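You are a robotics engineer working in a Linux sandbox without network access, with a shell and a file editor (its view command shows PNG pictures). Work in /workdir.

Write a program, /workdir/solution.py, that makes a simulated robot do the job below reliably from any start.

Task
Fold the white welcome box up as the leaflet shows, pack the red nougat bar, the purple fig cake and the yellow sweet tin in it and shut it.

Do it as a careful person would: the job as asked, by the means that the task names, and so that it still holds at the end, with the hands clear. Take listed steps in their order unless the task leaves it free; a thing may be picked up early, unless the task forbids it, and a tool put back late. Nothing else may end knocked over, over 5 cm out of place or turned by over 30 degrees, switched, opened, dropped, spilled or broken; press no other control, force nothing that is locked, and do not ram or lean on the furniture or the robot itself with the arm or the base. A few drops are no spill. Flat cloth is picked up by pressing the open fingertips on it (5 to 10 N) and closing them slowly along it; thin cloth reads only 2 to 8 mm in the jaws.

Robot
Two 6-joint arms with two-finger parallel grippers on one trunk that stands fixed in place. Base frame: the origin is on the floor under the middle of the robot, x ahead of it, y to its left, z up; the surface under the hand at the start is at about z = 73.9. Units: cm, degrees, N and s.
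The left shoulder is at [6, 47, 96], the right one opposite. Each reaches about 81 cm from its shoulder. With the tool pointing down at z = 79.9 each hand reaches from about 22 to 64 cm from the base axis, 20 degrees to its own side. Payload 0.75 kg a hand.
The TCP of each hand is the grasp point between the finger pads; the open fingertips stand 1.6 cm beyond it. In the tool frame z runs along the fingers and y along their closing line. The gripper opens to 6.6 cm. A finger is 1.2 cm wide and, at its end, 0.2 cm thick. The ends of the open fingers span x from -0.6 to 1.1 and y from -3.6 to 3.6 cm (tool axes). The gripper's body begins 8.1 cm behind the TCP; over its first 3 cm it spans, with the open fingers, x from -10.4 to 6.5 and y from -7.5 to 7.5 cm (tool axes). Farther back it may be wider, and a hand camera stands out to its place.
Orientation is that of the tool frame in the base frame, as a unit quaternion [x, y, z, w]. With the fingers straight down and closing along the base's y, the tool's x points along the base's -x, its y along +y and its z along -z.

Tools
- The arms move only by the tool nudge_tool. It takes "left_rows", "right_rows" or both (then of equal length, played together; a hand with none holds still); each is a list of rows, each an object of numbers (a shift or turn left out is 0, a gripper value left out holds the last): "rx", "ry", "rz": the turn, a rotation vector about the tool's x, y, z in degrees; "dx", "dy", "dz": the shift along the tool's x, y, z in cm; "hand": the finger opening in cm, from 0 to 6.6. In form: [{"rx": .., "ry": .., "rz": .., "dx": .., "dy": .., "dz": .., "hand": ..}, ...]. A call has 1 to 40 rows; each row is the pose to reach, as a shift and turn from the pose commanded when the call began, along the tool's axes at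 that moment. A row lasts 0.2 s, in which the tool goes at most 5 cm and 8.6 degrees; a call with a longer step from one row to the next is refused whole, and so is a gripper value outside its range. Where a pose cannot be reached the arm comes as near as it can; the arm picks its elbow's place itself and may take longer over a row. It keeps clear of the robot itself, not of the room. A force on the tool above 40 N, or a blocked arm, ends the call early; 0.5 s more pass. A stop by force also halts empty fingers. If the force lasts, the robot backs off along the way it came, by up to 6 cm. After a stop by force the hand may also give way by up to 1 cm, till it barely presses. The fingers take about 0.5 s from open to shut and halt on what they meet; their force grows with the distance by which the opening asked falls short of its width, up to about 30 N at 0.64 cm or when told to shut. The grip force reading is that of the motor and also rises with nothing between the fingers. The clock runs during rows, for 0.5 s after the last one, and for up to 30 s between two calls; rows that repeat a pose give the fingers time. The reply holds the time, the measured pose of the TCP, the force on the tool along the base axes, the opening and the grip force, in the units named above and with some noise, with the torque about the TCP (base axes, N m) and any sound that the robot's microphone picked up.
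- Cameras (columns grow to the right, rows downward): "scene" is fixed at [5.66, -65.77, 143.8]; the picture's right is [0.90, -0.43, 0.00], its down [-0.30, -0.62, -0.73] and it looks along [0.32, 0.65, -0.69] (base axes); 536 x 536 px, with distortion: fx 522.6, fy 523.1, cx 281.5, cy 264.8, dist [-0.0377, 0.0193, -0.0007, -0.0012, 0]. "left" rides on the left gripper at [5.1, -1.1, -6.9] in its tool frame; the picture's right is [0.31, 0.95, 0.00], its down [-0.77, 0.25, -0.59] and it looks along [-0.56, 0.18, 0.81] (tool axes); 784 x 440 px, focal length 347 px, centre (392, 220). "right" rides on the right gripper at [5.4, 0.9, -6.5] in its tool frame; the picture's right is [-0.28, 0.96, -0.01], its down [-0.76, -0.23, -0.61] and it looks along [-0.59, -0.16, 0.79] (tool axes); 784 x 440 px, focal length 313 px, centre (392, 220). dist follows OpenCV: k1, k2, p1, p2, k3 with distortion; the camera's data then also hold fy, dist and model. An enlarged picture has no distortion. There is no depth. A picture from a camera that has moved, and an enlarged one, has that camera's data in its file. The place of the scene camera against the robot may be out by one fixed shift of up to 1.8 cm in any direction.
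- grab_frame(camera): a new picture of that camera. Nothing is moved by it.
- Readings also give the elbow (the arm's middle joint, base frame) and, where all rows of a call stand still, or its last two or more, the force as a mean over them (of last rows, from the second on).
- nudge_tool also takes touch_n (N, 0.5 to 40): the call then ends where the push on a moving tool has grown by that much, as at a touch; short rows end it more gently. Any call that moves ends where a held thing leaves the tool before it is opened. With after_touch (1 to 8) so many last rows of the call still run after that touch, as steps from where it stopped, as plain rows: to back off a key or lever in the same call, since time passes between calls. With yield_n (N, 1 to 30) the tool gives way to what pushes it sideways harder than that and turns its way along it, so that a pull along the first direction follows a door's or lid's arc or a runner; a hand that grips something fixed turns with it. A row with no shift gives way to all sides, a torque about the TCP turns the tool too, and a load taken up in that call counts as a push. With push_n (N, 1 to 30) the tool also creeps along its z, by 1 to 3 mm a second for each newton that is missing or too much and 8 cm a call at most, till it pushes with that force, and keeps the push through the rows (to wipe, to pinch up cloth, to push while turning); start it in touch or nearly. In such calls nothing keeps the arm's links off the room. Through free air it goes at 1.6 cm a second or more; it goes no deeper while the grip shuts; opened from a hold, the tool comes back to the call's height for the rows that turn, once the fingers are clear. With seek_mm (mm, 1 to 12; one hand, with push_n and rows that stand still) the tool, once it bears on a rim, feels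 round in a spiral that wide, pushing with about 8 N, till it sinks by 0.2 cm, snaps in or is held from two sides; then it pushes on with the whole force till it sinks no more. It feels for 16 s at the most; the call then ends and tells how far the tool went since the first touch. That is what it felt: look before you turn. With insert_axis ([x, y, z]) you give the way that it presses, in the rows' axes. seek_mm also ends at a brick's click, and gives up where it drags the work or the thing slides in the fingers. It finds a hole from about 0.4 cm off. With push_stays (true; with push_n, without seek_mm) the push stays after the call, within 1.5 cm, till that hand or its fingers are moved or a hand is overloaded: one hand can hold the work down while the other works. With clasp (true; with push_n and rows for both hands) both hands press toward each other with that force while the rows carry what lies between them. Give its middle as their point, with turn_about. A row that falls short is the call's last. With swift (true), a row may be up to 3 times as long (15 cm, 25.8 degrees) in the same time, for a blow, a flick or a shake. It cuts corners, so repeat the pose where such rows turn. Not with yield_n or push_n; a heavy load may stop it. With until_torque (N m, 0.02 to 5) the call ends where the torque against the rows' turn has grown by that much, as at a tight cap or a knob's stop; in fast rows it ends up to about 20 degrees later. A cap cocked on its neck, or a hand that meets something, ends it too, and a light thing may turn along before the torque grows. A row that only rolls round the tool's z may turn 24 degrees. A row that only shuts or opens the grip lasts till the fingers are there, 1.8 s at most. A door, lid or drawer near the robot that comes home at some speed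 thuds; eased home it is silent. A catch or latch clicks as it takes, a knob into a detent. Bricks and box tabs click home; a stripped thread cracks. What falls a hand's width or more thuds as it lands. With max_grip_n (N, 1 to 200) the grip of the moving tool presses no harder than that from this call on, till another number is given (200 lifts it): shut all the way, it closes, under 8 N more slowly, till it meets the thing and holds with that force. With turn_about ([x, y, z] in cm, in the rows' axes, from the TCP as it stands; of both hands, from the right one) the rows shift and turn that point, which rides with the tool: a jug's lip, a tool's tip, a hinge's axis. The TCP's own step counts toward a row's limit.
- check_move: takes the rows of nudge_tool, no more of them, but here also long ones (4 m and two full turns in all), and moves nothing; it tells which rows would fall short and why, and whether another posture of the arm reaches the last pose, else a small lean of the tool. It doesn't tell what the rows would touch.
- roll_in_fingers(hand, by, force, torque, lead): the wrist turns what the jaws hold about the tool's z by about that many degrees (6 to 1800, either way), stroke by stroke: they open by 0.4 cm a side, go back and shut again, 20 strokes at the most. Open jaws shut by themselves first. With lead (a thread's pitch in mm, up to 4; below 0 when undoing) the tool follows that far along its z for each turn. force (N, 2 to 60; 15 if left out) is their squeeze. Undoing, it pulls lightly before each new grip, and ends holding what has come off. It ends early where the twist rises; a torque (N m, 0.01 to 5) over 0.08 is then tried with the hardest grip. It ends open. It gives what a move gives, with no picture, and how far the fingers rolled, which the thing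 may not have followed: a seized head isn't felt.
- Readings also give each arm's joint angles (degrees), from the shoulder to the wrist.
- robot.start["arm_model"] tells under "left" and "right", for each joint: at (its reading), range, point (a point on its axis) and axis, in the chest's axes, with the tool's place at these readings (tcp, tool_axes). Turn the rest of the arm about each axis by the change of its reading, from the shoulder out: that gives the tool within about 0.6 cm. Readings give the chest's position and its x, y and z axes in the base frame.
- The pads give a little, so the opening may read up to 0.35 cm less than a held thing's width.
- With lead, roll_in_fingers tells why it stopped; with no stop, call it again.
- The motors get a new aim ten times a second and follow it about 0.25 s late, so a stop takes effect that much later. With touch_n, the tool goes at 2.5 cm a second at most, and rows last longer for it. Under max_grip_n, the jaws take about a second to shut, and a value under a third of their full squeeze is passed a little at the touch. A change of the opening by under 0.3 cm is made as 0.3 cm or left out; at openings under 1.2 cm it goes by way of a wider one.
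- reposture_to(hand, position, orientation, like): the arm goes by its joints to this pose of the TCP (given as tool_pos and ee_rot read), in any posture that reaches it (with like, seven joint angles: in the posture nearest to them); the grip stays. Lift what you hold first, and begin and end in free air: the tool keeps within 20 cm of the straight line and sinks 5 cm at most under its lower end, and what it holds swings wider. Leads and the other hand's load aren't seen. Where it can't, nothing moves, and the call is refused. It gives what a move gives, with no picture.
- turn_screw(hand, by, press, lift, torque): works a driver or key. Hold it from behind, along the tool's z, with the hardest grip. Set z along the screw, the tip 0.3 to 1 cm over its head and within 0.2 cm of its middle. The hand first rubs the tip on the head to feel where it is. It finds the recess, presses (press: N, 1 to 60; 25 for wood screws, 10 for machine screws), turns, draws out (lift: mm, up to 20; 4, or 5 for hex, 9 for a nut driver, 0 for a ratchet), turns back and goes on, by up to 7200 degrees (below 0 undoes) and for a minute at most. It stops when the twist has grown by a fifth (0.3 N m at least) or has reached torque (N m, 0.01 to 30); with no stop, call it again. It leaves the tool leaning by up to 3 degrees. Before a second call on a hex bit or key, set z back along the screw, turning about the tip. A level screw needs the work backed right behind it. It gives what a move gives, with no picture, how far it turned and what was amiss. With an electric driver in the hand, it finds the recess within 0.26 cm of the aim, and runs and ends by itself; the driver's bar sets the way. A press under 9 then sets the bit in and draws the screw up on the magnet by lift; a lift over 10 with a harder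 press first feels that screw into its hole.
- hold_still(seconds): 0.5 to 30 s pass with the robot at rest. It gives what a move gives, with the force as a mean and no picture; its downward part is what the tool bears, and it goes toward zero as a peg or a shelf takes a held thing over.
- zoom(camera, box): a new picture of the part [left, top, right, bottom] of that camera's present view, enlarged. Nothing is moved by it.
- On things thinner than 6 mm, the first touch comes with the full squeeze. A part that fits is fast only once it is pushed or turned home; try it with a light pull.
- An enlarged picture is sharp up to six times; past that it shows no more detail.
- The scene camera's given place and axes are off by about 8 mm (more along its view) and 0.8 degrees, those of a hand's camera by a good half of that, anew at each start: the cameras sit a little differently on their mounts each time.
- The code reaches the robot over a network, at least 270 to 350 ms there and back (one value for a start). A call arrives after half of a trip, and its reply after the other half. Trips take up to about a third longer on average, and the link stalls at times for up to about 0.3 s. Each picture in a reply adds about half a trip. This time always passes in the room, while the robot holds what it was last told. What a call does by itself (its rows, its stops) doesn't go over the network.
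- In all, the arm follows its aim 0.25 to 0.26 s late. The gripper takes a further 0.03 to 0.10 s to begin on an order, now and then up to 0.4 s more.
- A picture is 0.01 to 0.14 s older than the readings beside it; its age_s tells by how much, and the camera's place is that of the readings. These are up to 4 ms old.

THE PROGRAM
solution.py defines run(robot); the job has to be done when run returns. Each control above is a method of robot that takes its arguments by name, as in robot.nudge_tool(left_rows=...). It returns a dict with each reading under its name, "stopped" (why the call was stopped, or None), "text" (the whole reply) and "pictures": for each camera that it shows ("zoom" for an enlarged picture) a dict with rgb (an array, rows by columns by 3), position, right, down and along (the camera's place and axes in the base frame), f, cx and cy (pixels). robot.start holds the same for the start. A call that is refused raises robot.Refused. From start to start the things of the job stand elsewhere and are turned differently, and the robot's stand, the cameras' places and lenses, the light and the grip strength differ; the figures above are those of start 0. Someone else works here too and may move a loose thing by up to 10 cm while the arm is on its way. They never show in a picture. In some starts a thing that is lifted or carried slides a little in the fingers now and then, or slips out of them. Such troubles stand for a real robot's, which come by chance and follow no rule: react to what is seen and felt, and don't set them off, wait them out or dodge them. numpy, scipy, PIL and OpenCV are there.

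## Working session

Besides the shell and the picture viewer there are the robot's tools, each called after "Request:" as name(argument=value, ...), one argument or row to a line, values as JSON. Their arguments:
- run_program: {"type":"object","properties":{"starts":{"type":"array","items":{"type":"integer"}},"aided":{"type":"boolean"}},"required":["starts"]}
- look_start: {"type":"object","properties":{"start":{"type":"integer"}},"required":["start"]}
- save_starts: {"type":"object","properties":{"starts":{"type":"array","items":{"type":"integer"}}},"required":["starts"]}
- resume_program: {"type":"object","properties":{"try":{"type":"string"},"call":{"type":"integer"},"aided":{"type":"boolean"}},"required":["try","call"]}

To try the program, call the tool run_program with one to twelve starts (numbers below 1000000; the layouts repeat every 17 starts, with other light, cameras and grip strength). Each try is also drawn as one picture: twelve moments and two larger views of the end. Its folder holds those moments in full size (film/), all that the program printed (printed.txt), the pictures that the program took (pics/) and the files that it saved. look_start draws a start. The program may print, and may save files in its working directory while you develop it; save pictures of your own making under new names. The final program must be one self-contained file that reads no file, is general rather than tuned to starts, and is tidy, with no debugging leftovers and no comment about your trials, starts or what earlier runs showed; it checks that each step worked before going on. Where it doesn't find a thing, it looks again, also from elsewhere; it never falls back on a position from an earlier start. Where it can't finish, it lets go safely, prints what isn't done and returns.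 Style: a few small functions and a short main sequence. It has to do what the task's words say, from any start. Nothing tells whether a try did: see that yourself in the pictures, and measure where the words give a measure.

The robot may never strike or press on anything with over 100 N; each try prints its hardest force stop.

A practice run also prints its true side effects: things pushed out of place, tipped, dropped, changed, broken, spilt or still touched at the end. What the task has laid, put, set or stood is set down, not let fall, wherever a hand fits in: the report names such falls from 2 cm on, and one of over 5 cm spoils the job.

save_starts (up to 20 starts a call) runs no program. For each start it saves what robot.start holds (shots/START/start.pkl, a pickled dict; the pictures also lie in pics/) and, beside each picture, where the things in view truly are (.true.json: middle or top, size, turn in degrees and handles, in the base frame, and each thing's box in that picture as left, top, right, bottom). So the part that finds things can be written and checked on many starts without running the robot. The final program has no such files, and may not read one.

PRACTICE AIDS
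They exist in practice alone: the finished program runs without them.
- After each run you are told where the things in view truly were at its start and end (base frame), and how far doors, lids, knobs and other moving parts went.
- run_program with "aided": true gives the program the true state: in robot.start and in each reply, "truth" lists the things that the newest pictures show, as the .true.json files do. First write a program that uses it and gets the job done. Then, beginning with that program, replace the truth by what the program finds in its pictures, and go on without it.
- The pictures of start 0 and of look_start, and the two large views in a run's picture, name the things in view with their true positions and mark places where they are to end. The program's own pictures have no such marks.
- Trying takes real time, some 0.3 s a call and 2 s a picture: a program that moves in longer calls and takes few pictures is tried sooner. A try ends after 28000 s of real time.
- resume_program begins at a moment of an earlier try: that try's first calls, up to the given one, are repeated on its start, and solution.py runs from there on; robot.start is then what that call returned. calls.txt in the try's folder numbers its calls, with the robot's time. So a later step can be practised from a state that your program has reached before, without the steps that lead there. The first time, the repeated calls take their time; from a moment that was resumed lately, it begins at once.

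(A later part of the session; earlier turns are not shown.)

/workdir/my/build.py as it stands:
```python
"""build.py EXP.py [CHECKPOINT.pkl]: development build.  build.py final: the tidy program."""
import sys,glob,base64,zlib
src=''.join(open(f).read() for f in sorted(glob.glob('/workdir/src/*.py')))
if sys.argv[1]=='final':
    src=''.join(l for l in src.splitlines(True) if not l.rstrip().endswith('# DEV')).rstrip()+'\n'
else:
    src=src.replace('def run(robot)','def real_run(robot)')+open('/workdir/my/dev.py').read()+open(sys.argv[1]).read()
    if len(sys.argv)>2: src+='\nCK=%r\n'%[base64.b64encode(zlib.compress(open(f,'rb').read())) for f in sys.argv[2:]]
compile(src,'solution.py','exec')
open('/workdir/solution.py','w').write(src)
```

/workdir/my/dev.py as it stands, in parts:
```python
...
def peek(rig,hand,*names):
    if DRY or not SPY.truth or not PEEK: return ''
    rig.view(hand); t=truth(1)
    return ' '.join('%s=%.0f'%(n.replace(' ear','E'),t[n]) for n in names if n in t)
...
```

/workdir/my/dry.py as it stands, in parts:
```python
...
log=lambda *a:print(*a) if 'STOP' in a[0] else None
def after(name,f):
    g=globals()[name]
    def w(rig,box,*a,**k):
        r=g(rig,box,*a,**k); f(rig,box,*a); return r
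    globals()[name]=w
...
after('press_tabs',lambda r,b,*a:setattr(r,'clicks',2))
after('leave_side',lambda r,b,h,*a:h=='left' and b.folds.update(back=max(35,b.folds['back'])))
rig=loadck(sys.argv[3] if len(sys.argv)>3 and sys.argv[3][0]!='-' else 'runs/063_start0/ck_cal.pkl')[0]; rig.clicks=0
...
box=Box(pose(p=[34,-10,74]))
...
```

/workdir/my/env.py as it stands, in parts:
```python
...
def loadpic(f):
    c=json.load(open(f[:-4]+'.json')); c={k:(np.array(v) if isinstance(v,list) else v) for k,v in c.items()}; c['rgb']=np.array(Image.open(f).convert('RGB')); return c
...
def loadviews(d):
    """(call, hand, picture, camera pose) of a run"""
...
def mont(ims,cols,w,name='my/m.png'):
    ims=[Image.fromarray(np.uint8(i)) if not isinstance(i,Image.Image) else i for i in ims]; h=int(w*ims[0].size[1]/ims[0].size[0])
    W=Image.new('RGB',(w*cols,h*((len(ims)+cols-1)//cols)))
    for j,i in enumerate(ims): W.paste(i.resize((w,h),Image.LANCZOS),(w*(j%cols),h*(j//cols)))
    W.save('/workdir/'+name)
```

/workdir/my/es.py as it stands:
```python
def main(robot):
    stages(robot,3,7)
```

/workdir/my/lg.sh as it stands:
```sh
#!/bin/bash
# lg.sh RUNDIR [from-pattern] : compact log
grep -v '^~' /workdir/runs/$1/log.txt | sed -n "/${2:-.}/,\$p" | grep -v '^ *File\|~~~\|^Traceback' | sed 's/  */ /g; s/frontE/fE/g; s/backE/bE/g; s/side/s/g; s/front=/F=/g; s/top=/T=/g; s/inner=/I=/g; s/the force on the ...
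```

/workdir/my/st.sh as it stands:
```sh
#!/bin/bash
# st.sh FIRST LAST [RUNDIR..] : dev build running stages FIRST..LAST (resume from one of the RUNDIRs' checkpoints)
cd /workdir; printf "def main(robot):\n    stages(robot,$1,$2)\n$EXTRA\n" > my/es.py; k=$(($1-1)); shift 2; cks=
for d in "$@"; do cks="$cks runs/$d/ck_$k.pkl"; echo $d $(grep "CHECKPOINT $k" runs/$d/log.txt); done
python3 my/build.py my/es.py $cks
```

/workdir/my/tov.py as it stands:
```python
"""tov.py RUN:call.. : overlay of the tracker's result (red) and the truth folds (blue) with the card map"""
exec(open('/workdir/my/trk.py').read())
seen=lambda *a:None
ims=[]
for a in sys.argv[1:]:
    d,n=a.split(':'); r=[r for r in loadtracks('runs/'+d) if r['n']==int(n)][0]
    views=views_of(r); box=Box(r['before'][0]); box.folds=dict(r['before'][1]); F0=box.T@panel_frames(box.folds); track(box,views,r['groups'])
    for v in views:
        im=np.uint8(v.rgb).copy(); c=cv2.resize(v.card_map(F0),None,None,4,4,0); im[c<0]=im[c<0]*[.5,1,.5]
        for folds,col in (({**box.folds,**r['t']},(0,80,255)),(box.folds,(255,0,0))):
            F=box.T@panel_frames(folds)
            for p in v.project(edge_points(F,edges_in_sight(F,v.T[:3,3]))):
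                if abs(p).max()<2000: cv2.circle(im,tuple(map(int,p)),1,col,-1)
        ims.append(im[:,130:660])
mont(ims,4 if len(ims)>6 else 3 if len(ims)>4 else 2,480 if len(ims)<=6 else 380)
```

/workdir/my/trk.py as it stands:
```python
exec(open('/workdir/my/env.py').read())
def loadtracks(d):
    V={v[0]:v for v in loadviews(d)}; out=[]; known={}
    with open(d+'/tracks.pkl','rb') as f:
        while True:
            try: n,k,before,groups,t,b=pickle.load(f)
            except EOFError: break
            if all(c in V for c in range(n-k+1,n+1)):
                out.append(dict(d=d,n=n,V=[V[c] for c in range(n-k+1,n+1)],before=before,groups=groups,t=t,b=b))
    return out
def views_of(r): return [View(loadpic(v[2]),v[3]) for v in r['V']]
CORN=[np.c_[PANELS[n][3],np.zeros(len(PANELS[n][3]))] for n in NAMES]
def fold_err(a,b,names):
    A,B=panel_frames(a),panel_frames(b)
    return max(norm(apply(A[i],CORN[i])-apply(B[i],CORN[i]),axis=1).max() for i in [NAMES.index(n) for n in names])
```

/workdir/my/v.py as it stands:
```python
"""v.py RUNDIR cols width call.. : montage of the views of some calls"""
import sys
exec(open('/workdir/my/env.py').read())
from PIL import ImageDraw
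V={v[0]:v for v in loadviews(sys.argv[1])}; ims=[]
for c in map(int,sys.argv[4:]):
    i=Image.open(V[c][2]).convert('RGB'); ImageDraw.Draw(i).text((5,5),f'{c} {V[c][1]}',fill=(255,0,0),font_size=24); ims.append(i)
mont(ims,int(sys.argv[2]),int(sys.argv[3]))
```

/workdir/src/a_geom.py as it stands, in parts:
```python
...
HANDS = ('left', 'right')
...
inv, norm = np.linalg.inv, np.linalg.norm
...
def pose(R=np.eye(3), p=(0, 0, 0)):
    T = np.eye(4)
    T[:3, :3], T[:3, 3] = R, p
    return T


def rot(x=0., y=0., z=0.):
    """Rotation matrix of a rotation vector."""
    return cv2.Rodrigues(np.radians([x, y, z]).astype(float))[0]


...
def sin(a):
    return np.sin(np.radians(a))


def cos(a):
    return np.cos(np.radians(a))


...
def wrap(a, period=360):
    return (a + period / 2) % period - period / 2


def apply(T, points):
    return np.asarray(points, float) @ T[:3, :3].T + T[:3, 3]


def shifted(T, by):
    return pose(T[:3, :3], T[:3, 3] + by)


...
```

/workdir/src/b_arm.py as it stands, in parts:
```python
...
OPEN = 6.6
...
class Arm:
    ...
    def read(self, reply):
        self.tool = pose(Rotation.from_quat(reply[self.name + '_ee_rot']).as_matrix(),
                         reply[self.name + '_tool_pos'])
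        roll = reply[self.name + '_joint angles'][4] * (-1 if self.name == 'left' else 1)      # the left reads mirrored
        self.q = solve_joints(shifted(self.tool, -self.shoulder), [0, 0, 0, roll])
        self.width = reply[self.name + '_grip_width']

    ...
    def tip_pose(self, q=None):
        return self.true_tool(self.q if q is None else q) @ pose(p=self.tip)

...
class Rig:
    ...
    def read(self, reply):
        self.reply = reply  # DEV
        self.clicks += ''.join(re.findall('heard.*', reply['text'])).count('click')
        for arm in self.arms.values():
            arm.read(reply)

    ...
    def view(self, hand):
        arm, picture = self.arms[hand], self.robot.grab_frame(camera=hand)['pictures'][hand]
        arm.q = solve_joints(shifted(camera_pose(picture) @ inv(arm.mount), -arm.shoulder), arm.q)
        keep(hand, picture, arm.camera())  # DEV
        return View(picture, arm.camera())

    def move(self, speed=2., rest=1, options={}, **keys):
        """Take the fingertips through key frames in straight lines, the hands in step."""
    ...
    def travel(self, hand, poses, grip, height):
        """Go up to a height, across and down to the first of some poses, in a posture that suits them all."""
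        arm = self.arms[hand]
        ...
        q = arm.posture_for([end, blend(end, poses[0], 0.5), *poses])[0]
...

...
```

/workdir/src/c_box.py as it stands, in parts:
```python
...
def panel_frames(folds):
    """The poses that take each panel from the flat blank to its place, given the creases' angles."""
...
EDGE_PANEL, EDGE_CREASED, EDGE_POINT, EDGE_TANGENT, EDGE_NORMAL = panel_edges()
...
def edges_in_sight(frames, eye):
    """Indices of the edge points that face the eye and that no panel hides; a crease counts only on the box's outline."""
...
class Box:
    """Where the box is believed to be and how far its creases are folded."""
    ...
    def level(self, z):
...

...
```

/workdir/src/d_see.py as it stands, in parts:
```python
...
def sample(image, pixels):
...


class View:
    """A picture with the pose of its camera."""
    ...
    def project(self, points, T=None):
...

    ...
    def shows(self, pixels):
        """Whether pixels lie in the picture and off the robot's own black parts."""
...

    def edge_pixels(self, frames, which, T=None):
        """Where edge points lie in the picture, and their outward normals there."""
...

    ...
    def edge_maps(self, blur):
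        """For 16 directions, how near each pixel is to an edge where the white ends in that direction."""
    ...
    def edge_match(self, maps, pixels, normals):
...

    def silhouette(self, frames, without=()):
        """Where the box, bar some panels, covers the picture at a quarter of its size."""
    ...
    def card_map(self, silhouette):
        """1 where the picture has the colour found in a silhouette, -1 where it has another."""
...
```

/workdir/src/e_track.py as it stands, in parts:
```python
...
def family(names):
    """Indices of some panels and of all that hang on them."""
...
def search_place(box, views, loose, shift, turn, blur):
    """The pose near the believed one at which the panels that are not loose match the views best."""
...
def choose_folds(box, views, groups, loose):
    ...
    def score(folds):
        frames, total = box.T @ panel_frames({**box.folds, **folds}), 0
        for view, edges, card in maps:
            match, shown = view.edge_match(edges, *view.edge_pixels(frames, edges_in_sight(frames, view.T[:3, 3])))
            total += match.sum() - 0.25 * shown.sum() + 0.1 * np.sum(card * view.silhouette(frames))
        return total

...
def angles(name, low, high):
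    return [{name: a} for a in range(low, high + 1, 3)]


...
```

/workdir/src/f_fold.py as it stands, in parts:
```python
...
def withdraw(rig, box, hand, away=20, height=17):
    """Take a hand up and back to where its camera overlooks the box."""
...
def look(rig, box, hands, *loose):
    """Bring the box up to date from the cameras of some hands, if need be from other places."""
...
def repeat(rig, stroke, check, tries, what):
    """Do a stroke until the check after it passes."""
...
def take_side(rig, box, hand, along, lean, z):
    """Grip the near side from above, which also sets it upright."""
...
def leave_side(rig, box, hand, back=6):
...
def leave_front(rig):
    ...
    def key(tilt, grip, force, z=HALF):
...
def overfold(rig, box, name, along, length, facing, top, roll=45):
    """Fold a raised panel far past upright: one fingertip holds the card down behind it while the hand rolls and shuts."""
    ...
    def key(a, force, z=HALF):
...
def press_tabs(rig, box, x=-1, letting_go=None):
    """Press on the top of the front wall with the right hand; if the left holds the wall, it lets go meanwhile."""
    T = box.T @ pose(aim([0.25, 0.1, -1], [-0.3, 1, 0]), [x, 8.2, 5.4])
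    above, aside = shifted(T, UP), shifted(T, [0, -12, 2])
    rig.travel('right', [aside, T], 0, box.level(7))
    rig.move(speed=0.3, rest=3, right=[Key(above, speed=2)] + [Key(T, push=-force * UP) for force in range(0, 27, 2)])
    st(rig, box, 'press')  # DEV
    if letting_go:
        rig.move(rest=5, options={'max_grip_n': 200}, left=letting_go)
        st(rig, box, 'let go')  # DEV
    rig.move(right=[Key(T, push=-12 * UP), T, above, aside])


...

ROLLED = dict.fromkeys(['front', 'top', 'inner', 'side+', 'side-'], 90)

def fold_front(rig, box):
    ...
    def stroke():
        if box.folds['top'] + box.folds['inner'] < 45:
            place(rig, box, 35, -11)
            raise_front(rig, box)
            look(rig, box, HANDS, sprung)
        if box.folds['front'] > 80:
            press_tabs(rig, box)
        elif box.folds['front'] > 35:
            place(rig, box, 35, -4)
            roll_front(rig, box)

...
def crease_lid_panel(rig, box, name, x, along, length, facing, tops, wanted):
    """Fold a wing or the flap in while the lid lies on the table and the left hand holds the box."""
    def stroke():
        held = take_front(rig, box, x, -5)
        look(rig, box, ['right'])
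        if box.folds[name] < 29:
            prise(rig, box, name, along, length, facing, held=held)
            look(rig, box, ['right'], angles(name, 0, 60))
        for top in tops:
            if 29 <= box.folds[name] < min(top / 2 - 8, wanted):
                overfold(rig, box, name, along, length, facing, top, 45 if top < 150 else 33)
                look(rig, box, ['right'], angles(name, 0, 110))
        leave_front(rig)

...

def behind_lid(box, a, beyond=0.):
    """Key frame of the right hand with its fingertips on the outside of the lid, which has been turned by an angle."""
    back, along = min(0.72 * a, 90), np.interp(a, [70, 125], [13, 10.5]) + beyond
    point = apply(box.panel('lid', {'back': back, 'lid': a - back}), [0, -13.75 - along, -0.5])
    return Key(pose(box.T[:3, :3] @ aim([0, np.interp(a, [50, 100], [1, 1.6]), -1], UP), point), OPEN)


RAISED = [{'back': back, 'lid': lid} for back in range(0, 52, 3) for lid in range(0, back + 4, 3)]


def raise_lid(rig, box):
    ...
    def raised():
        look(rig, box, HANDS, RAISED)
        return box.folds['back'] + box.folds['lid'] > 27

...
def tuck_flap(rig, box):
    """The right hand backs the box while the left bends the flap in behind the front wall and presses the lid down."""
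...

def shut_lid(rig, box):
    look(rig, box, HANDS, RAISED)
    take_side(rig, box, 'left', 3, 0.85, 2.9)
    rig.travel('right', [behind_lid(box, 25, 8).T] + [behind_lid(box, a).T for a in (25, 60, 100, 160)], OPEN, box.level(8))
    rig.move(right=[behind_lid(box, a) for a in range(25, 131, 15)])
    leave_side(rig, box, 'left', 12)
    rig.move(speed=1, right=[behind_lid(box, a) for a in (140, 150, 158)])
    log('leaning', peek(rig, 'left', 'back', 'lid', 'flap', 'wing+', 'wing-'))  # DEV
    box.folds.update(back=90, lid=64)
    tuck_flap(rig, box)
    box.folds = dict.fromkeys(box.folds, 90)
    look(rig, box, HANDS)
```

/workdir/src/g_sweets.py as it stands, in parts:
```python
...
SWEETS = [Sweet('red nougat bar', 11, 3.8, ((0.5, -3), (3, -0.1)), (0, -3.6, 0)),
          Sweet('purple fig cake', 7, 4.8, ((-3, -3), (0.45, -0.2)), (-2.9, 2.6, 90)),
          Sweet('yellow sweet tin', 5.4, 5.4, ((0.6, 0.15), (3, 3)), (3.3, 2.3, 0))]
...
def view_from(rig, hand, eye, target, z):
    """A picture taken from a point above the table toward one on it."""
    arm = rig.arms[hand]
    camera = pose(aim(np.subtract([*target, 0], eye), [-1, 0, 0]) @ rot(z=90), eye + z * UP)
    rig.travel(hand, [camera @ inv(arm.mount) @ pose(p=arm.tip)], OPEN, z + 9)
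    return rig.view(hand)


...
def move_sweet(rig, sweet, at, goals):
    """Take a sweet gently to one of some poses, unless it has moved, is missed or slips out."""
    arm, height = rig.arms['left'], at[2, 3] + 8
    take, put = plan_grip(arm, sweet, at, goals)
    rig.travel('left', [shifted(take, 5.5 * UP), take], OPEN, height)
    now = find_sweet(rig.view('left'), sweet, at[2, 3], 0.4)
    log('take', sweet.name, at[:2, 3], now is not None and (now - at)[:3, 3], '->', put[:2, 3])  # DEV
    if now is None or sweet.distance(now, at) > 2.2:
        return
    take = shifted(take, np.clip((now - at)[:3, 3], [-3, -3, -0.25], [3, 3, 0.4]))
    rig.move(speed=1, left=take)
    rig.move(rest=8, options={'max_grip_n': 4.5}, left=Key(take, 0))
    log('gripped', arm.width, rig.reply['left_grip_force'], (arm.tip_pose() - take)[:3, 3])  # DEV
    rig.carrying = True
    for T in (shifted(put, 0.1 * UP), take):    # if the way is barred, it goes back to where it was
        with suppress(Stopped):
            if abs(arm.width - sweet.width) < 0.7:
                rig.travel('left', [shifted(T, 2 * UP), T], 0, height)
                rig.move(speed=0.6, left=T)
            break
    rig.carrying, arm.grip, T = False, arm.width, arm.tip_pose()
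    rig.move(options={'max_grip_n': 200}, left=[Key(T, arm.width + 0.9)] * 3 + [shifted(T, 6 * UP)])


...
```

```bash
cd /workdir && python3 - <<'E'
p='src/f_fold.py'; s=open(p).read()
s=s.replace('''shifted(T, [0, -12, 2])
''','''shifted(T, [0, -12, 2])
    if not letting_go:
        withdraw(rig, box, 'left', 32)
''')
open(p,'w').write(s)
E
python3 my/dry.py 3 3 | awk '!s[$0]++' | grep -v inner | tail -3 | cut -c1-200; my/st.sh 3 7 069_start1 069_start12 069_start3
```

```text
fold_front>roll_front>press_tabs r 27 hands=2.0 plat=2.1 
fold_front>roll_front>press_tabs r 11 hands=2.0 plat=2.1 
time [158.39999999999998]
069_start1 CHECKPOINT 2 call 342 time 795.6
069_start12 CHECKPOINT 2 call 401 time 946.4
069_start3 CHECKPOINT 2 call 454 time 1115.8
```

Request:
resume_program(
  try="069_start1",
  call=342,
  aided=true,
)

```text
start 1: the program ran to its end; ended at 1483 s after 283 calls; force stops 1, the hardest at 40 N; side effects: gift lid is still touched; gift flap is still touched; picture: runs/070_start1/film.png
truly, at the start (base frame, cm): white welcome box middle [40.7, -24.0, 74.0], turned 162.0 degrees; red nougat bar middle [38.0, 25.9, 74.8], turned -131.0 degrees; white welcome box inside top [40.7, -24.1, 74.1], turned 162.0 degrees; purple fig cake middle [44.0, 9.7, 74.8], turned 175.0 degrees; yellow sweet tin middle [32.3, 7.5, 74.8], turned 10.0 degrees; white welcome box right front ear middle [33.9, -10.0, 74.0], turned to -0.0 degrees (shut 90.0, open 0.0); white welcome box right side middle [30.5, -20.8, 74.0], turned to -0.0 degrees (shut 90.0, open 0.0); white welcome box inner wall middle [45.8, -7.8, 74.0], turned to -0.0 degrees (shut 90.0, open 0.0); white welcome box wall top middle [45.0, -10.5, 74.0], turned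 to -0.0 degrees (shut 90.0, open 0.0); white welcome box front wall middle [44.1, -13.3, 74.0], turned to -0.0 degrees (shut 90.0, open 0.0); white welcome box right back ear middle [27.1, -31.4, 74.0], turned to 0.0 degrees (shut 90.0, open 0.0); white welcome box back wall middle [37.3, -34.7, 74.0], turned to -0.0 degrees (shut 90.0, open 0.0); tennis ball middle [60.6, 10.1, 77.5], turned 108.0 degrees; white welcome box left side middle [50.9, -27.2, 74.0], turned to -0.0 degrees (shut 90.0, open 0.0); blue trinket dish middle [60.6, 10.1, 74.8], turned -72.0 degrees; white welcome box left front ear middle [54.3, -16.5, 74.0], turned to -0.0 degrees (shut 90.0, open 0.0)
truly, at the end (base frame, cm): white welcome box middle [42.6, -0.6, 74.0], turned 174.0 degrees; red nougat bar middle [42.2, -4.2, 75.1], turned 174.0 degrees; purple fig cake middle [39.9, 2.0, 75.1], turned 85.0 degrees; yellow sweet tin middle [46.1, 1.3, 75.1], turned -2.0 degrees; white welcome box lid middle [42.2, -4.3, 85.2], turned to 45.0 degrees (shut 90.0, open 0.0); white welcome box left lid wing middle [50.0, -3.4, 84.2], turned to 91.1 degrees (shut 90.0, open 0.0); white welcome box right lid wing middle [34.3, -1.7, 84.3], turned to 75.5 degrees (shut 90.0, open 0.0); white welcome box back wall middle [41.7, -9.4, 76.5], turned to 85.6 degrees (shut 90.0, open 0.0); white welcome box wall top middle [43.5, 7.8, 79.1], turned to 87.6 degrees (shut 90.0, open 0.0); white welcome box left side middle [50.8, -1.4, 76.5], turned to 89.1 degrees (shut 90.0, open 0.0); white welcome box right side middle [34.5, 0.3, 76.5], turned to 88.9 degrees (shut 90.0, open 0.0); white welcome box right front ear middle [38.3, 8.3, 76.6], turned to 89.6 degrees (shut 90.0, open 0.0); white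 welcome box inner wall middle [43.5, 7.4, 76.6], turned to 91.5 degrees (shut 90.0, open 0.0); white welcome box front wall middle [43.6, 8.1, 76.5], turned to 89.4 degrees (shut 90.0, open 0.0); tennis ball middle [60.6, 10.1, 77.5], turned 108.0 degrees; blue trinket dish middle [60.6, 10.1, 74.8], turned -72.0 degrees
truly, parts that move: white welcome box right front ear turns from 90 (shut) to 0 (open) degrees: -0 at the start, -1.1 to 161.6 on the way, 89.6 at the end; white welcome box right side turns from 90 (shut) to 0 (open) degrees: -0 at the start, -0 to 133.3 on the way, 88.9 at the end; white welcome box inner wall turns from 90 (shut) to 0 (open) degrees: -0 at the start, -0 to 110 on the way, 91.5 at the end; white welcome box wall top turns from 90 (shut) to 0 (open) degrees: -0 at the start, -0 to 97.5 on the way, 87.6 at the end; white welcome box front wall turns from 90 (shut) to 0 (open) degrees: -0 at the start, -0.3 to 90.6 on the way, 89.4 at the end; white welcome box right back ear turns from 90 (shut) to 0 (open) degrees: 0 at the start, 0 to 160.2 on the way, 89.3 at the end; white welcome box back wall turns from 90 (shut) to 0 (open) degrees: -0 at the start, -10.4 to 90.7 on the way, 85.6 at the end; white welcome box left side turns from 90 (shut) to 0 (open) degrees: -0 at the start, -0.2 to 132.2 on the way, 89.1 at the end
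```

```bash
cd /workdir; W=135 my/lg.sh $(ls runs | tail -1)
```

```text
restored 342
 see #348 0.71 [34.77 -10.82] -1.4 err [0.4 0.3] 
 see #365 0.74 [34.93 -10.71] -1.1 err [0.3 0.4] F=47/45 T=8/28 I=22/2 s+=74 s-=70
 see #371 0.81 [35.04 -4.14] -0.7 err [0.2 0.3] T=7/28 I=22/1
roll F=65 T=29 I=1 s+=87 s-=89 fE+=89 fE-=89 bE+=95 bE-=94 [34.8, -4.5, 74.0] -1.0 l [-0.19 -0.16 -0.01] [-7 6 3] 5.84 r [0.28 0.04 0.0
roll F=90 T=38 I=3 s+=87 s-=89 fE+=90 fE-=90 bE+=95 bE-=94 [34.8, -4.5, 74.0] -1.0 l [-0.25 -0.03 -0.15] [-7 8 5] 6.43 r [0.28 0.04 0.0
roll F=90 T=52 I=7 s+=87 s-=89 fE+=92 fE-=90 bE+=95 bE-=94 [34.8, -4.5, 74.0] -1.0 l [-0.24 -0.2 0.] [-6 6 7] 6.45 r [0.29 0.04 0.03] [
roll F=90 T=67 I=11 s+=87 s-=89 fE+=93 fE-=90 bE+=95 bE-=94 [34.8, -4.5, 74.0] -1.0 l [-0.21 -0.14 0.07] [-8 6 7] 6.17 r [0.29 0.04 0.0
roll F=90 T=81 I=15 s+=88 s-=89 fE+=95 fE-=90 bE+=95 bE-=94 [34.8, -4.5, 74.0] -1.0 l [-0.18 -0.17 0.3] [-7 7 8] 5.08 r [0.27 0.05 -0.0
 !! 388 stopped in row 4 (left hand): the held thing left the tool; the commanded pose is now the measured one
roll F=88 T=98 I=23 s+=91 s-=91 fE+=90 fE-=90 bE+=88 bE-=88 [34.8, -4.6, 74.0] -1.0 l [0.06 -0.17 0.29] [-6 5 7] 3.95 r [0.24 -0.13 -0.
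 !! 392 stopped in row 4 (left hand): the held thing left the tool; the commanded pose is now the measured one
roll F=88 T=97 I=46 s+=91 s-=92 fE+=90 fE-=90 bE+=88 bE-=88 [34.8, -4.6, 74.0] -1.0 l [0.11 -0.22 0.37] [-6 7 4] 2.69 r [0.23 -0.11 -0.
rolled F=89 T=97 I=62 s+=92 s-=92 fE+=90 fE-=90 bE+=88 bE-=88 [34.8, -4.6, 74.0] -2.0 l [0.21 -0.41 0.46] [-8 11 4] 1.81 r [0.24 -0.15 
squeeze F=90 T=70 I=110 s+=92 s-=92 fE+=90 fE-=90 bE+=90 bE-=89 [34.8, -4.7, 74.0] -2.0 l [0.09 -0.19 0.26] [11 -15 -5] 0.82 r [0.29 -0
 !! 404 heard: click, click
press F=90 T=86 I=94 s+=89 s-=89 fE+=90 fE-=90 bE+=70 bE-=69 [34.5, -4.7, 74.0] -2.0 l [-0.11 -0.19 0.06] [-1 1 4] 0.9 r [0.1 -0.26 -0.
let go F=91 T=90 I=90 s+=89 s-=89 fE+=90 fE-=90 bE+=70 bE-=69 [34.5, -4.7, 74.0] -2.0 l [-0.02 -0.06 -0.07] [-10 13 3] 2.98 r [0.08 -0.
 see #418 0.61 [34.78 -3.97] -1.6 err [0.3 0.3] F=88 T=95/90 I=96/90 s+=89 bE+=91 s-=89 bE-=91/88
press F=90 T=90 I=89 s+=89 s-=89 fE+=90 fE-=90 bE+=89 bE-=88 [34.5, -4.3, 74.0] -2.0 l [0. 0.03 -0.03] [9 -5 -1] 6.59 r [0.03 -0.29 -0.
 see #431 0.61 [34.79 -3.95] -1.6 err [0.3 0.3] I=96/89
CHECKPOINT 3 call 431 time 992.2
 see #436 0.51 [32.7 -4.57] 0.6 err [0.4 0.4] 
prise wing+ [0.12 -0.51 -0.01] w 4.03 6.4 wing+=77
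 see #446 0.55 [32.19 -4.65] -0.4 err [0.4 0.5] wing+=36
over wing+ 140 wing+=138 1.34 [9.0, -0.4, 24.1]
 see #453 0.52 [32.1 -4.68] -0.7 err [0.4 0.5] wing+=74
over wing+ 176 wing+=172 2.14 [-4.1, -3.5, 21.6]
 see #460 0.53 [32.07 -4.74] -0.6 err [0.4 0.5] wing+=98
 see #466 0.57 [32.01 -4.81] -0.6 err [0.3 0.4] wing+=98
 see #471 0.54 [39.77 -5.36] -0.8 err [0.4 0.5] 
prise wing- [-0.15 -0.09 0.01] w 4.12 7.3 wing-=82
 see #481 0.54 [40.37 -4.96] 0.3 err [0.3 0.5] wing-=38
over wing- 140 wing-=146 1.24 [-18.6, -8.7, 31.3]
 see #488 0.41 [40.73 -4.75] 0.9 err [0.3 0.6] wing-=103
 see #494 0.44 [40.69 -4.83] 0.9 err [0.3 0.5] T=95/88 wing+=97/91 wing-=104/79
 see #499 0.44 [36.52 -4.63] 0.6 err [0.3 0.5] 
prise flap [0.55 0.21 0.02] w 4.03 6.8 flap=82
 see #511 0.45 [36.25 -4.55] 0.3 err [0.2 0.3] flap=41
over flap 115 flap=110 2.94 [-12.5, -10.1, 27.3]
 see #520 0.44 [36.04 -5.1] 1.7 err [0.1 -0.1] flap=63/59
 see #526 0.51 [36.22 -4.69] 0.5 err [0.3 0.3] T=95/88 flap=59 wing-=104/79
CHECKPOINT 4 call 526 time 1240.6
 see #535 0.51 [36.49 -1.46] -0.3 err [0.2 0.3] T=95/88 wing-=104/79
lid up back=90 lid=14
 see #556 0.51 [37.72 -1.07] 1.1 err [0.3 0.3] T=95/88 back=33 lid=0 wing-=104/79
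CHECKPOINT 5 call 556 time 1320.8
 see #562 0.48 [37.65 -1.05] 0.9 err [0.2 0.4] T=95/88 wing-=104/79
take red nougat bar [30.46 32.07] [-0.03 -0.25 -0.13] -> [37.85 -4.64]
gripped 3.76 3.6 [0.09 -0.11 -0.06]
packed red nougat bar 0.46
 see #578 0.48 [37.54 -1.36] 1.9 err [0.2 0.2] T=95/88 wing-=104/79
take purple fig cake [39.14 31.02] [-0.07 0.07 -0.13] -> [34.56 1.15]
gripped 4.7 4.9 [-0.09 0.09 -0.06]
packed purple fig cake 0.19
 see #594 0.55 [37.59 -1.26] 1.9 err [0.3 0.3] T=95/88 wing-=104/79
take yellow sweet tin [38.57 39.27] [-0.11 -0.1 -0.05] -> [40.81 1.15]
gripped 5.31 3.4 [-0.07 0.14 -0.11]
packed yellow sweet tin 0.24
CHECKPOINT 6 call 605 time 1434.2
 see #610 0.52 [37.61 -1.25] 2.0 err [0.3 0.3] T=95/88 back=31 lid=2/-1 wing-=104/79
leaning back=91 lid=41 flap=58 wing+=91 wing-=75
 !! 623 stopped in row 5 (left hand): 40N
e(**{hand: [start, Key(end, grip, speed=4, q=q), poses[0]]})
 self.send({h: [(self.arms[h].aim_at(q, push), grip) for q, push, grip in rows[1:] + rows[-1:] * rest]
 for h, rows in plan.items()}, options)
 ^^^^^^^^^^^^^^^^^^^^^^^^^^^^^^^^^^^^^^
 played = played[self.play(hands, played[:40], options):]
 raise Stopped(reason)
<run_path>.Stopped: stopped in row 5 (left hand): 40N
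```

```bash
cd /workdir && python3 my/tov.py 070_start1:488 070_start1:494 070_start1:520
```

```text
Traceback (most recent call last):
  File "/workdir/my/tov.py", line 9, in <module>
    im=np.uint8(v.rgb).copy(); c=cv2.resize(v.card_map(F0),None,None,4,4,0); im[c<0]=im[c<0]*[.5,1,.5]
                                            ~~~~~~~~~~^^^^
  File "/workdir/solution.py", line 537, in card_map
    on, around = free & (silhouette > 0), free & (cv2.dilate(silhouette, np.ones((41, 41))) > silhouette)
                 ~~~~~^~~~~~~~~~~~~~~~~~
ValueError: operands could not be broadcast together with shapes (110,196) (15,4,4) 
```

View /workdir/my/m.png

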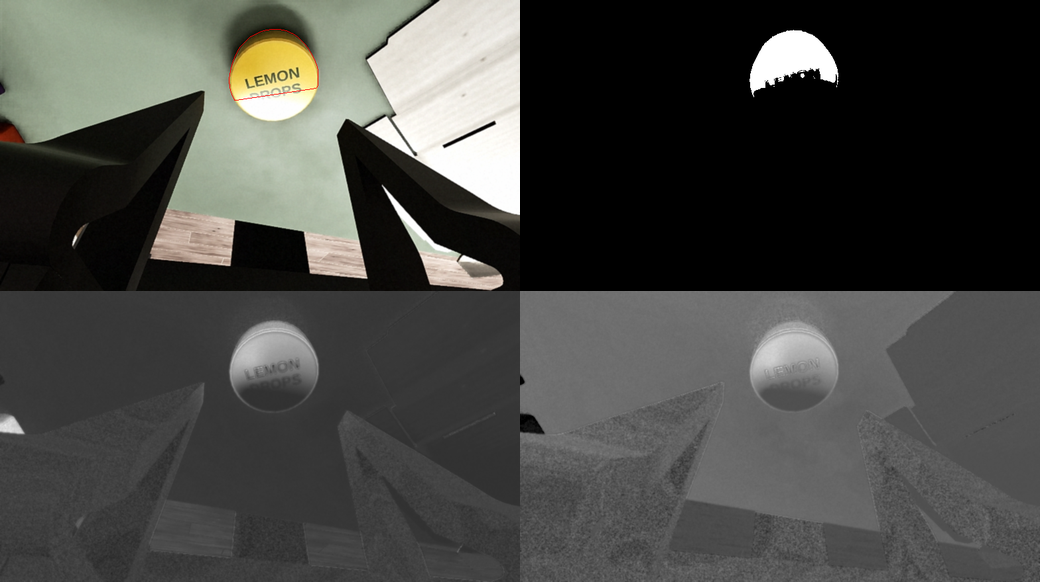

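```bash
cd /workdir && sed -i 's/v.card_map(F0)/v.card_map(v.silhouette(F0,family([n for g in r["groups"] for n in g[0]])))/' my/tov.py && python3 my/tov.py 070_start1:488 070_start1:520 && python3 - <<'E'
exec(open('/workdir/my/trk.py').read())
r=[r for r in loadtracks('runs/070_start1') if r['n']==488][0]
views=views_of(r); box=Box(r['before'][0]); box.folds=dict(r['before'][1]); v=views[0]
box.T=search_place(box,views,['wing-'],3.5,12,3)
card=v.card_map(v.silhouette(box.T@panel_frames(box.folds),family(['wing-']))); e=v.edge_maps(3); e=np.maximum(e,.7*np.roll(e,8,0))
for a in range(66,111,3):
    F=box.T@panel_frames({**box.folds,'wing-':a}); m,s=v.edge_match(e,*v.edge_pixels(F,edges_in_sight(F,v.T[:3,3]))); print(a,round(m.sum()),s.sum(),round(m.sum()-.25*s.sum()),round(.1*np.sum(card*v.silhouette(F))),end=' | ')
E
```

```text
66 417 651 254 286 | 69 421 652 258 286 | 72 428 655 264 287 | 75 434 657 270 288 | 78 437 660 272 290 | 81 437 670 269 290 | 84 429 671 262 291 | 87 432 671 264 288 | 90 441 672 273 287 | 93 417 620 262 284 | 96 423 629 266 283 | 99 424 631 266 282 | 102 424 631 266 282 | 105 431 643 270 282 | 108 457 697 283 282 | 
```

View /workdir/my/m.png

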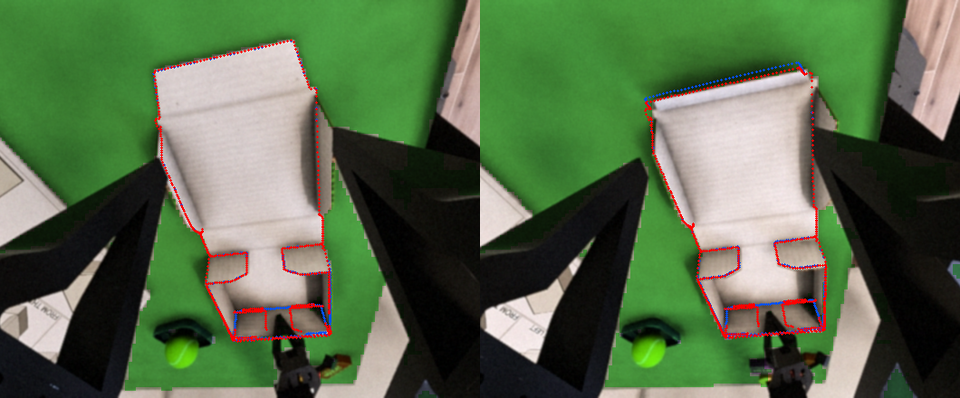

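```bash
cd /workdir && python3 - <<'E'
p='src/e_track.py'; s=open(p).read()
s=s.replace("0.1 * np.sum(card * view.silhouette(frames))","0.3 * np.sum(card * view.silhouette(frames))"); open(p,'w').write(s)
p='src/f_fold.py'; s=open(p).read()
old=s[s.index("            look(rig, box, ['right'], angles(name, 0, 60))"):s.index('def behind_lid')]
new='''            look(rig, box, ['right'], angles(name, 0, 54))
        for top in tops:
            if box.folds[name] >= 29 and (box.folds[name] < 58 or top == tops[-1]):
                overfold(rig, box, name, along, length, facing, top, 45 if top < 150 else 33)
                look(rig, box, ['right'], angles(name, 27, 0.6 * top))
        leave_front(rig)

    def folded():
        look(rig, box, HANDS, angles(name, 0, 0.6 * tops[-1]))
        return box.folds[name] >= wanted

    repeat(rig, stroke, folded, 6, 'the wings and the flap are not all folded in')


def crease_lid(rig, box):
    crease_lid_panel(rig, box, 'wing+', 32, -23, 4.43, -1, (140, 176), 86)
    crease_lid_panel(rig, box, 'wing-', 40.5, -23, 4.43, 1, (140, 176), 86)
    crease_lid_panel(rig, box, 'flap', 36, 0, 4.27, -1, (106,), 42)


'''
s=s.replace(old,new)
s=s.replace('''    press_tabs(rig, box)
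    look(rig, box, HANDS)
''','''    press_tabs(rig, box)
    box.folds.update(ROLLED)
    look(rig, box, HANDS)
''')
s=s.replace("ROLLED = dict.fromkeys(['front', 'top', 'inner', 'side+', 'side-'], 90)","ROLLED = dict.fromkeys(['front', 'top', 'inner', 'side+', 'side-', 'front ear+', 'front ear-'], 90)")
old=s[s.index('def shut_lid'):]
new='''def shut_lid(rig, box):
    """Bring the lid over, which slides its wings in between the sides, and tuck its flap in."""
    def stroke():
        start = box.folds['back'] + box.folds['lid'] - 12
        keys = [behind_lid(box, a) for a in np.linspace(start, max(start, 130), 8)]
        if start < 110:
            take_side(rig, box, 'left', 3, 0.85, 2.9)
        rig.travel('right', [behind_lid(box, start, 8 * (start < 70)).T] + [key.T for key in keys], OPEN, box.level(8))
        rig.move(right=keys)
        if start < 110:
            leave_side(rig, box, 'left', 12)
        rig.move(speed=1, right=[behind_lid(box, a) for a in (140, 150, 158)])
        log('leaning', peek(rig, 'left', 'back', 'lid', 'flap', 'wing+', 'wing-'), (rig.arms['right'].tip_pose() - rig.arms['right'].target)[:3, 3])  # DEV
        tuck_flap(rig, box)

    def shut():
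        look(rig, box, HANDS, RAISED + AJAR + [{'back': 88, 'lid': 94, 'flap': 86}])
        return box.folds['back'] + box.folds['lid'] > 177

    box.folds.update({'wing+': 91, 'wing-': 94})
    repeat(rig, stroke, shut, 0 if shut() else 3, 'the lid does not stay shut')
'''
new=new.replace("    repeat(rig, stroke, shut, 0 if shut() else 3, 'the lid does not stay shut')","    look(rig, box, HANDS, RAISED)\n    repeat(rig, stroke, shut, 3, 'the lid does not stay shut')").replace("    box.folds.update({'wing+': 91, 'wing-': 94})\n","")
s=s.replace(old,new)
s=s.replace('''for lid in range(0, back + 4, 3)]
''','''for lid in range(0, back + 4, 3)]
AJAR = [{'back': back, 'lid': lid} for back in range(48, 89, 5) for lid in range(20, back, 5)]
''')
open(p,'w').write(s)
p='src/e_track.py'; s=open(p).read()
s=s.replace("for a in range(low, high + 1, 3)]","for a in np.arange(low, high + 1, 3)]"); open(p,'w').write(s)
p='my/dry.py'; s=open(p).read()
s=s.replace("after('leave_side'","after('tuck_flap',lambda r,b:b.folds.update(back=88,lid=94,flap=86))\nafter('leave_side'"); open(p,'w').write(s)
E
python3 my/dry.py 5 7 | awk '!s[$0]++' | cut -c1-150;  OMP_NUM_THREADS=1 python3 my/tev.py runs/069_start{1,5,12} runs/070_start1; python3 my/v.py runs/069_start12 3 400 423 597 657
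```

```text
-- raise the back wall and the lid 6
raise_lid>take_front>travel l 17 body=2.1top 
raise_lid>take_front l 16 body=2.1top 
raise_lid>leave_front l 7 body=2.1top 
raise_lid>take_side>travel l 34 body=1.6top fing=0.5floor 
raise_lid>take_side l 6 body=1.6top 
raise_lid>travel r 33 table=0.9 
raise_lid rl 14 table=0.5 body=1.2top 
raise_lid>leave_side l 6 body=1.2top 
-- pack the sweets 73
pack>pack_sweet>move_sweet>travel l 13 ball=-0.2 
pack>pack_sweet>move_sweet l 7 ball=-1.7 
pack>pack_sweet>move_sweet l 9 ball=-0.1 
pack>pack_sweet>move_sweet l 7 ball=-0.4 
pack>pack_sweet>packed>look_for>view_from>travel l 23 ball=1.5 
-- shut the lid 143
shut_lid>take_side>travel l 33 fing=-0.2inner 
shut_lid r 24 body=-1.8flap 
shut_lid r 7 body=1.5lid 
shut_lid>tuck_flap>travel l 21 hands=0.2 
shut_lid>tuck_flap l 8 hands=0.3 
shut_lid>tuck_flap r 15 body=-2.2lid 
shut_lid>tuck_flap lr 14 body=-2.1lid 
shut_lid>tuck_flap rl 16 body=-2.1lid 
shut_lid>tuck_flap lr 15 body=-2.2lid 
time [210.2]
runs/069_start1 57 pose sd [0.09 0.12 0.35] fold 0.16 share [0.43 0.46 0.67] t 1.0
   365 0.63 [0.02 0.06 0.17] 1.5 front=52>49/45 top=0>5/29
   382 0.65 [-0.04  0.01 -0.34] 2.0 top=0>3/30
runs/069_start5 61 pose sd [0.1  0.13 0.31] fold 0.14 share [0.23 0.5  0.76] t 1.1
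   617 0.6 [ 0.05  0.06 -0.14] 2.5 lid=5>12/19
   626 0.33 [-0.04  0.17  0.06] 0 
   647 0.52 [-0.07  0.33 -0.3 ] 1.3 back=35>26/31
   656 0.23 [-0.04 -0.03  0.06] 0 
runs/069_start12 46 pose sd [0.07 0.1  0.27] fold 0.1 share [0.71 0.73 0.87] t 1.2
runs/070_start1 24 pose sd [0.07 0.13 0.32] fold 0.4 share [0.44 0.44 0.55] t 1.1
   418 0.61 [-0.   -0.02 -0.21] 1.1 top=90>95/90 inner=90>96/90
   494 0.44 [0.   0.11 0.3 ] 1.9 wing-=108>104/79
   556 0.6 [-0.01  0.01  0.53] 12.3 back=33>31/-0
   610 0.6 [ 0.03 -0.01  0.37] 12.1 back=33>31/-0
```

View /workdir/my/m.png

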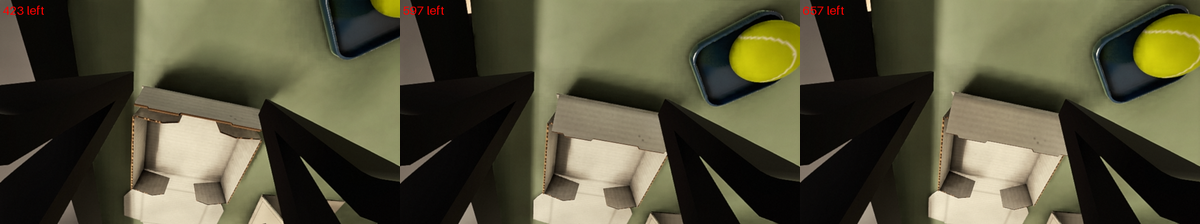

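```bash
cd /workdir && grep -n 'take\|~grip\|feel\|~drag' runs/069_start12/log.txt | head -14 | cut -c1-100; python3 - <<'E'
exec(open('/workdir/my/env.py').read())
from PIL import ImageDraw
ims=[]
g=np.stack([*np.mgrid[62:38:-.15,32:2:-.15],np.full((160,200),77)],-1)
for n,h,f,T in loadviews('runs/069_start12'):
    if n>135: break
    v=View(loadpic(f),T); px=v.project(g)
    if v.shows(v.project([[50,16,77],[51,20,77]])).all():
        i=Image.fromarray(np.uint8(sample(v.rgb,px))); d=ImageDraw.Draw(i); d.text((2,2),f'{n}{h[0]}',fill=(255,0,0),font_size=20); d.line((106,0,106,160),fill=(255,0,0)); d.line((0,75,200,75),fill=(255,0,0)); ims.append(i)
mont(ims,8,150)
E
```

```text
23:~grip red nougat bar 12 0 0
25:take red nougat bar [24.6   2.69] [-0.23 -0.11  0.24] -> [32.91 32.  ]
38:~grip purple fig cake 0 0 0
40:take purple fig cake [34.81 11.69] [-0.02 -0.13 -0.04] -> [44.5 31. ]
53:~grip yellow sweet tin 24 0 0
55:take yellow sweet tin [48.71 -1.72] [-0.   -0.02  0.14] -> [52.15 35.5 ]
69:~feel right 0.11
70:~feel right 0.0
71:~feel right 0.0
72:~drag ['right', 'left'] [ 34. -10.]
74:~drag ['right', 'left'] [ 34. -10.]
98:~feel left 0.12
99:~feel left 0.0
100:~feel left -0.0
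```

View /workdir/my/m.png

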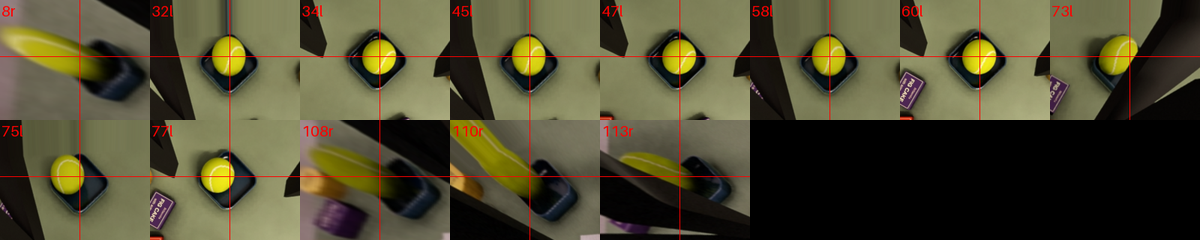

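```bash
cd /workdir; python3 - <<'E'
exec(open('/workdir/my/env.py').read())
import os
def outl(c,l,w,yaw,rnd=False):
    P=[(l/2*cos(a),l/2*sin(a),0) for a in range(0,360,10)] if rnd else [(x*l/2,y*w/2,0) for t in np.linspace(-1,1,15) for x,y in ((t,1),(t,-1),(1,t),(-1,t))]
    return apply(pose(rot(z=yaw),[c[0],c[1],0]),P)
dist=lambda A,B:norm((A[:,None]-B)[...,:2],axis=2).min()
for s in sorted(map(int,os.listdir('shots'))):
    T={}
    for f in _g.glob(f'shots/{s}/**/*.true.json',recursive=True):
        j=json.load(open(f)); j=j if isinstance(j,list) else j.get('things')
        T.update({x['name']:x for x in j})
    if s==0: print(T['blue trinket dish'])
    try:
        O=[outl(T[w.name]['centre'],w.length,w.width,T[w.name]['yaw'],w.length==w.width) for w in SWEETS]
        b=T['white welcome box']; B=apply(pose(rot(z=b['yaw']-180),b['centre']),EDGE_POINT); c=np.array([T['tennis ball']['centre']])
        if s<17 or s>33: print(s,'ball',c[0,:2],'ball-sweet',[round(dist(c,o),1) for o in O],'ball-blank',round(dist(c,B),1),'sw-sw',round(min(dist(O[i],O[i-1]) for i in range(3)),1),'sw-blank',round(min(dist(o,B) for o in O),1),'blank',b['centre'][:2],wrap(b['yaw']-180))
    except KeyError as e: print(s,e)
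E
```

```text
{'name': 'blue trinket dish', 'centre': [57.2, 23.2, 74.9], 'size': [10.0, 10.0, 2.0], 'yaw': -35.0, 'tilt': 0, 'foot_top_z': [73.9, 75.9], 'box': [191, 80, 316, 196]}
0 'red nougat bar'
1 ball [60.6 10.1] ball-sweet [np.float64(25.5), np.float64(13.0), np.float64(25.7)] ball-blank 19.2 sw-sw 5.3 sw-blank 10.4 blank [40.7, -24.0] -18.0
2 'tennis ball'
3 ball [50.6 12.6] ball-sweet [np.float64(24.6), np.float64(10.7), np.float64(11.0)] ball-blank 16.0 sw-sw 5.1 sw-blank 5.7 blank [31.2, -18.4] -10.0
4 'tennis ball'
5 'tennis ball'
6 'tennis ball'
7 ball [62.9 21.1] ball-sweet [np.float64(31.5), np.float64(13.0), np.float64(19.9)] ball-blank 30.0 sw-sw 6.0 sw-blank 8.7 blank [34.7, -16.9] 22.0
8 'tennis ball'
9 ball [53.4 31.9] ball-sweet [np.float64(23.3), np.float64(22.0), np.float64(12.8)] ball-blank 26.7 sw-sw 3.4 sw-blank 3.8 blank [38.2, -10.7] 27.0
10 ball [55.6 26.6] ball-sweet [np.float64(22.0), np.float64(23.4), np.float64(21.1)] ball-blank 27.3 sw-sw 5.0 sw-blank 2.3 blank [46.7, -20.4] 6.0
11 ball [55.2 31.5] ball-sweet [np.float64(30.6), np.float64(22.4), np.float64(19.6)] ball-blank 23.9 sw-sw 5.7 sw-blank 5.6 blank [31.9, -5.5] 0.0
12 ball [49.9 16. ] ball-sweet [np.float64(25.2), np.float64(13.8), np.float64(15.4)] ball-blank 23.6 sw-sw 7.1 sw-blank 1.7 blank [32.3, -22.4] 19.0
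13 'tennis ball'
14 'tennis ball'
15 'tennis ball'
16 'tennis ball'
19 'tennis ball'
21 'tennis ball'
23 'tennis ball'
25 'tennis ball'
30 'tennis ball'
37 ball [50.6 12.6] ball-sweet [np.float64(24.6), np.float64(10.7), np.float64(11.0)] ball-blank 16.0 sw-sw 5.1 sw-blank 5.7 blank [31.2, -18.4] -10.0
45 ball [55.2 31.5] ball-sweet [np.float64(30.6), np.float64(22.4), np.float64(19.7)] ball-blank 23.9 sw-sw 5.6 sw-blank 5.6 blank [31.9, -5.5] 0.0
46 ball [55.2 20.8] ball-sweet [np.float64(25.2), np.float64(13.9), np.float64(15.4)] ball-blank 23.7 sw-sw 7.1 sw-blank 1.7 blank [37.6, -17.7] 19.0
```

```bash
cd /workdir && sed -i "s/arm, height = rig.arms\['left'\], at\[2, 3\] + 8/arm, height = rig.arms['left'], at[2, 3] + 11/; s/pose(p=arm.tip)\], OPEN, z + 9)/pose(p=arm.tip)], OPEN, z + 11)/" src/g_sweets.py && grep -n "+ 11" src/g_sweets.py && my/st.sh 0 7
```

```text
34:    rig.travel(hand, [camera @ inv(arm.mount) @ pose(p=arm.tip)], OPEN, z + 11)
73:    arm, height = rig.arms['left'], at[2, 3] + 11
```

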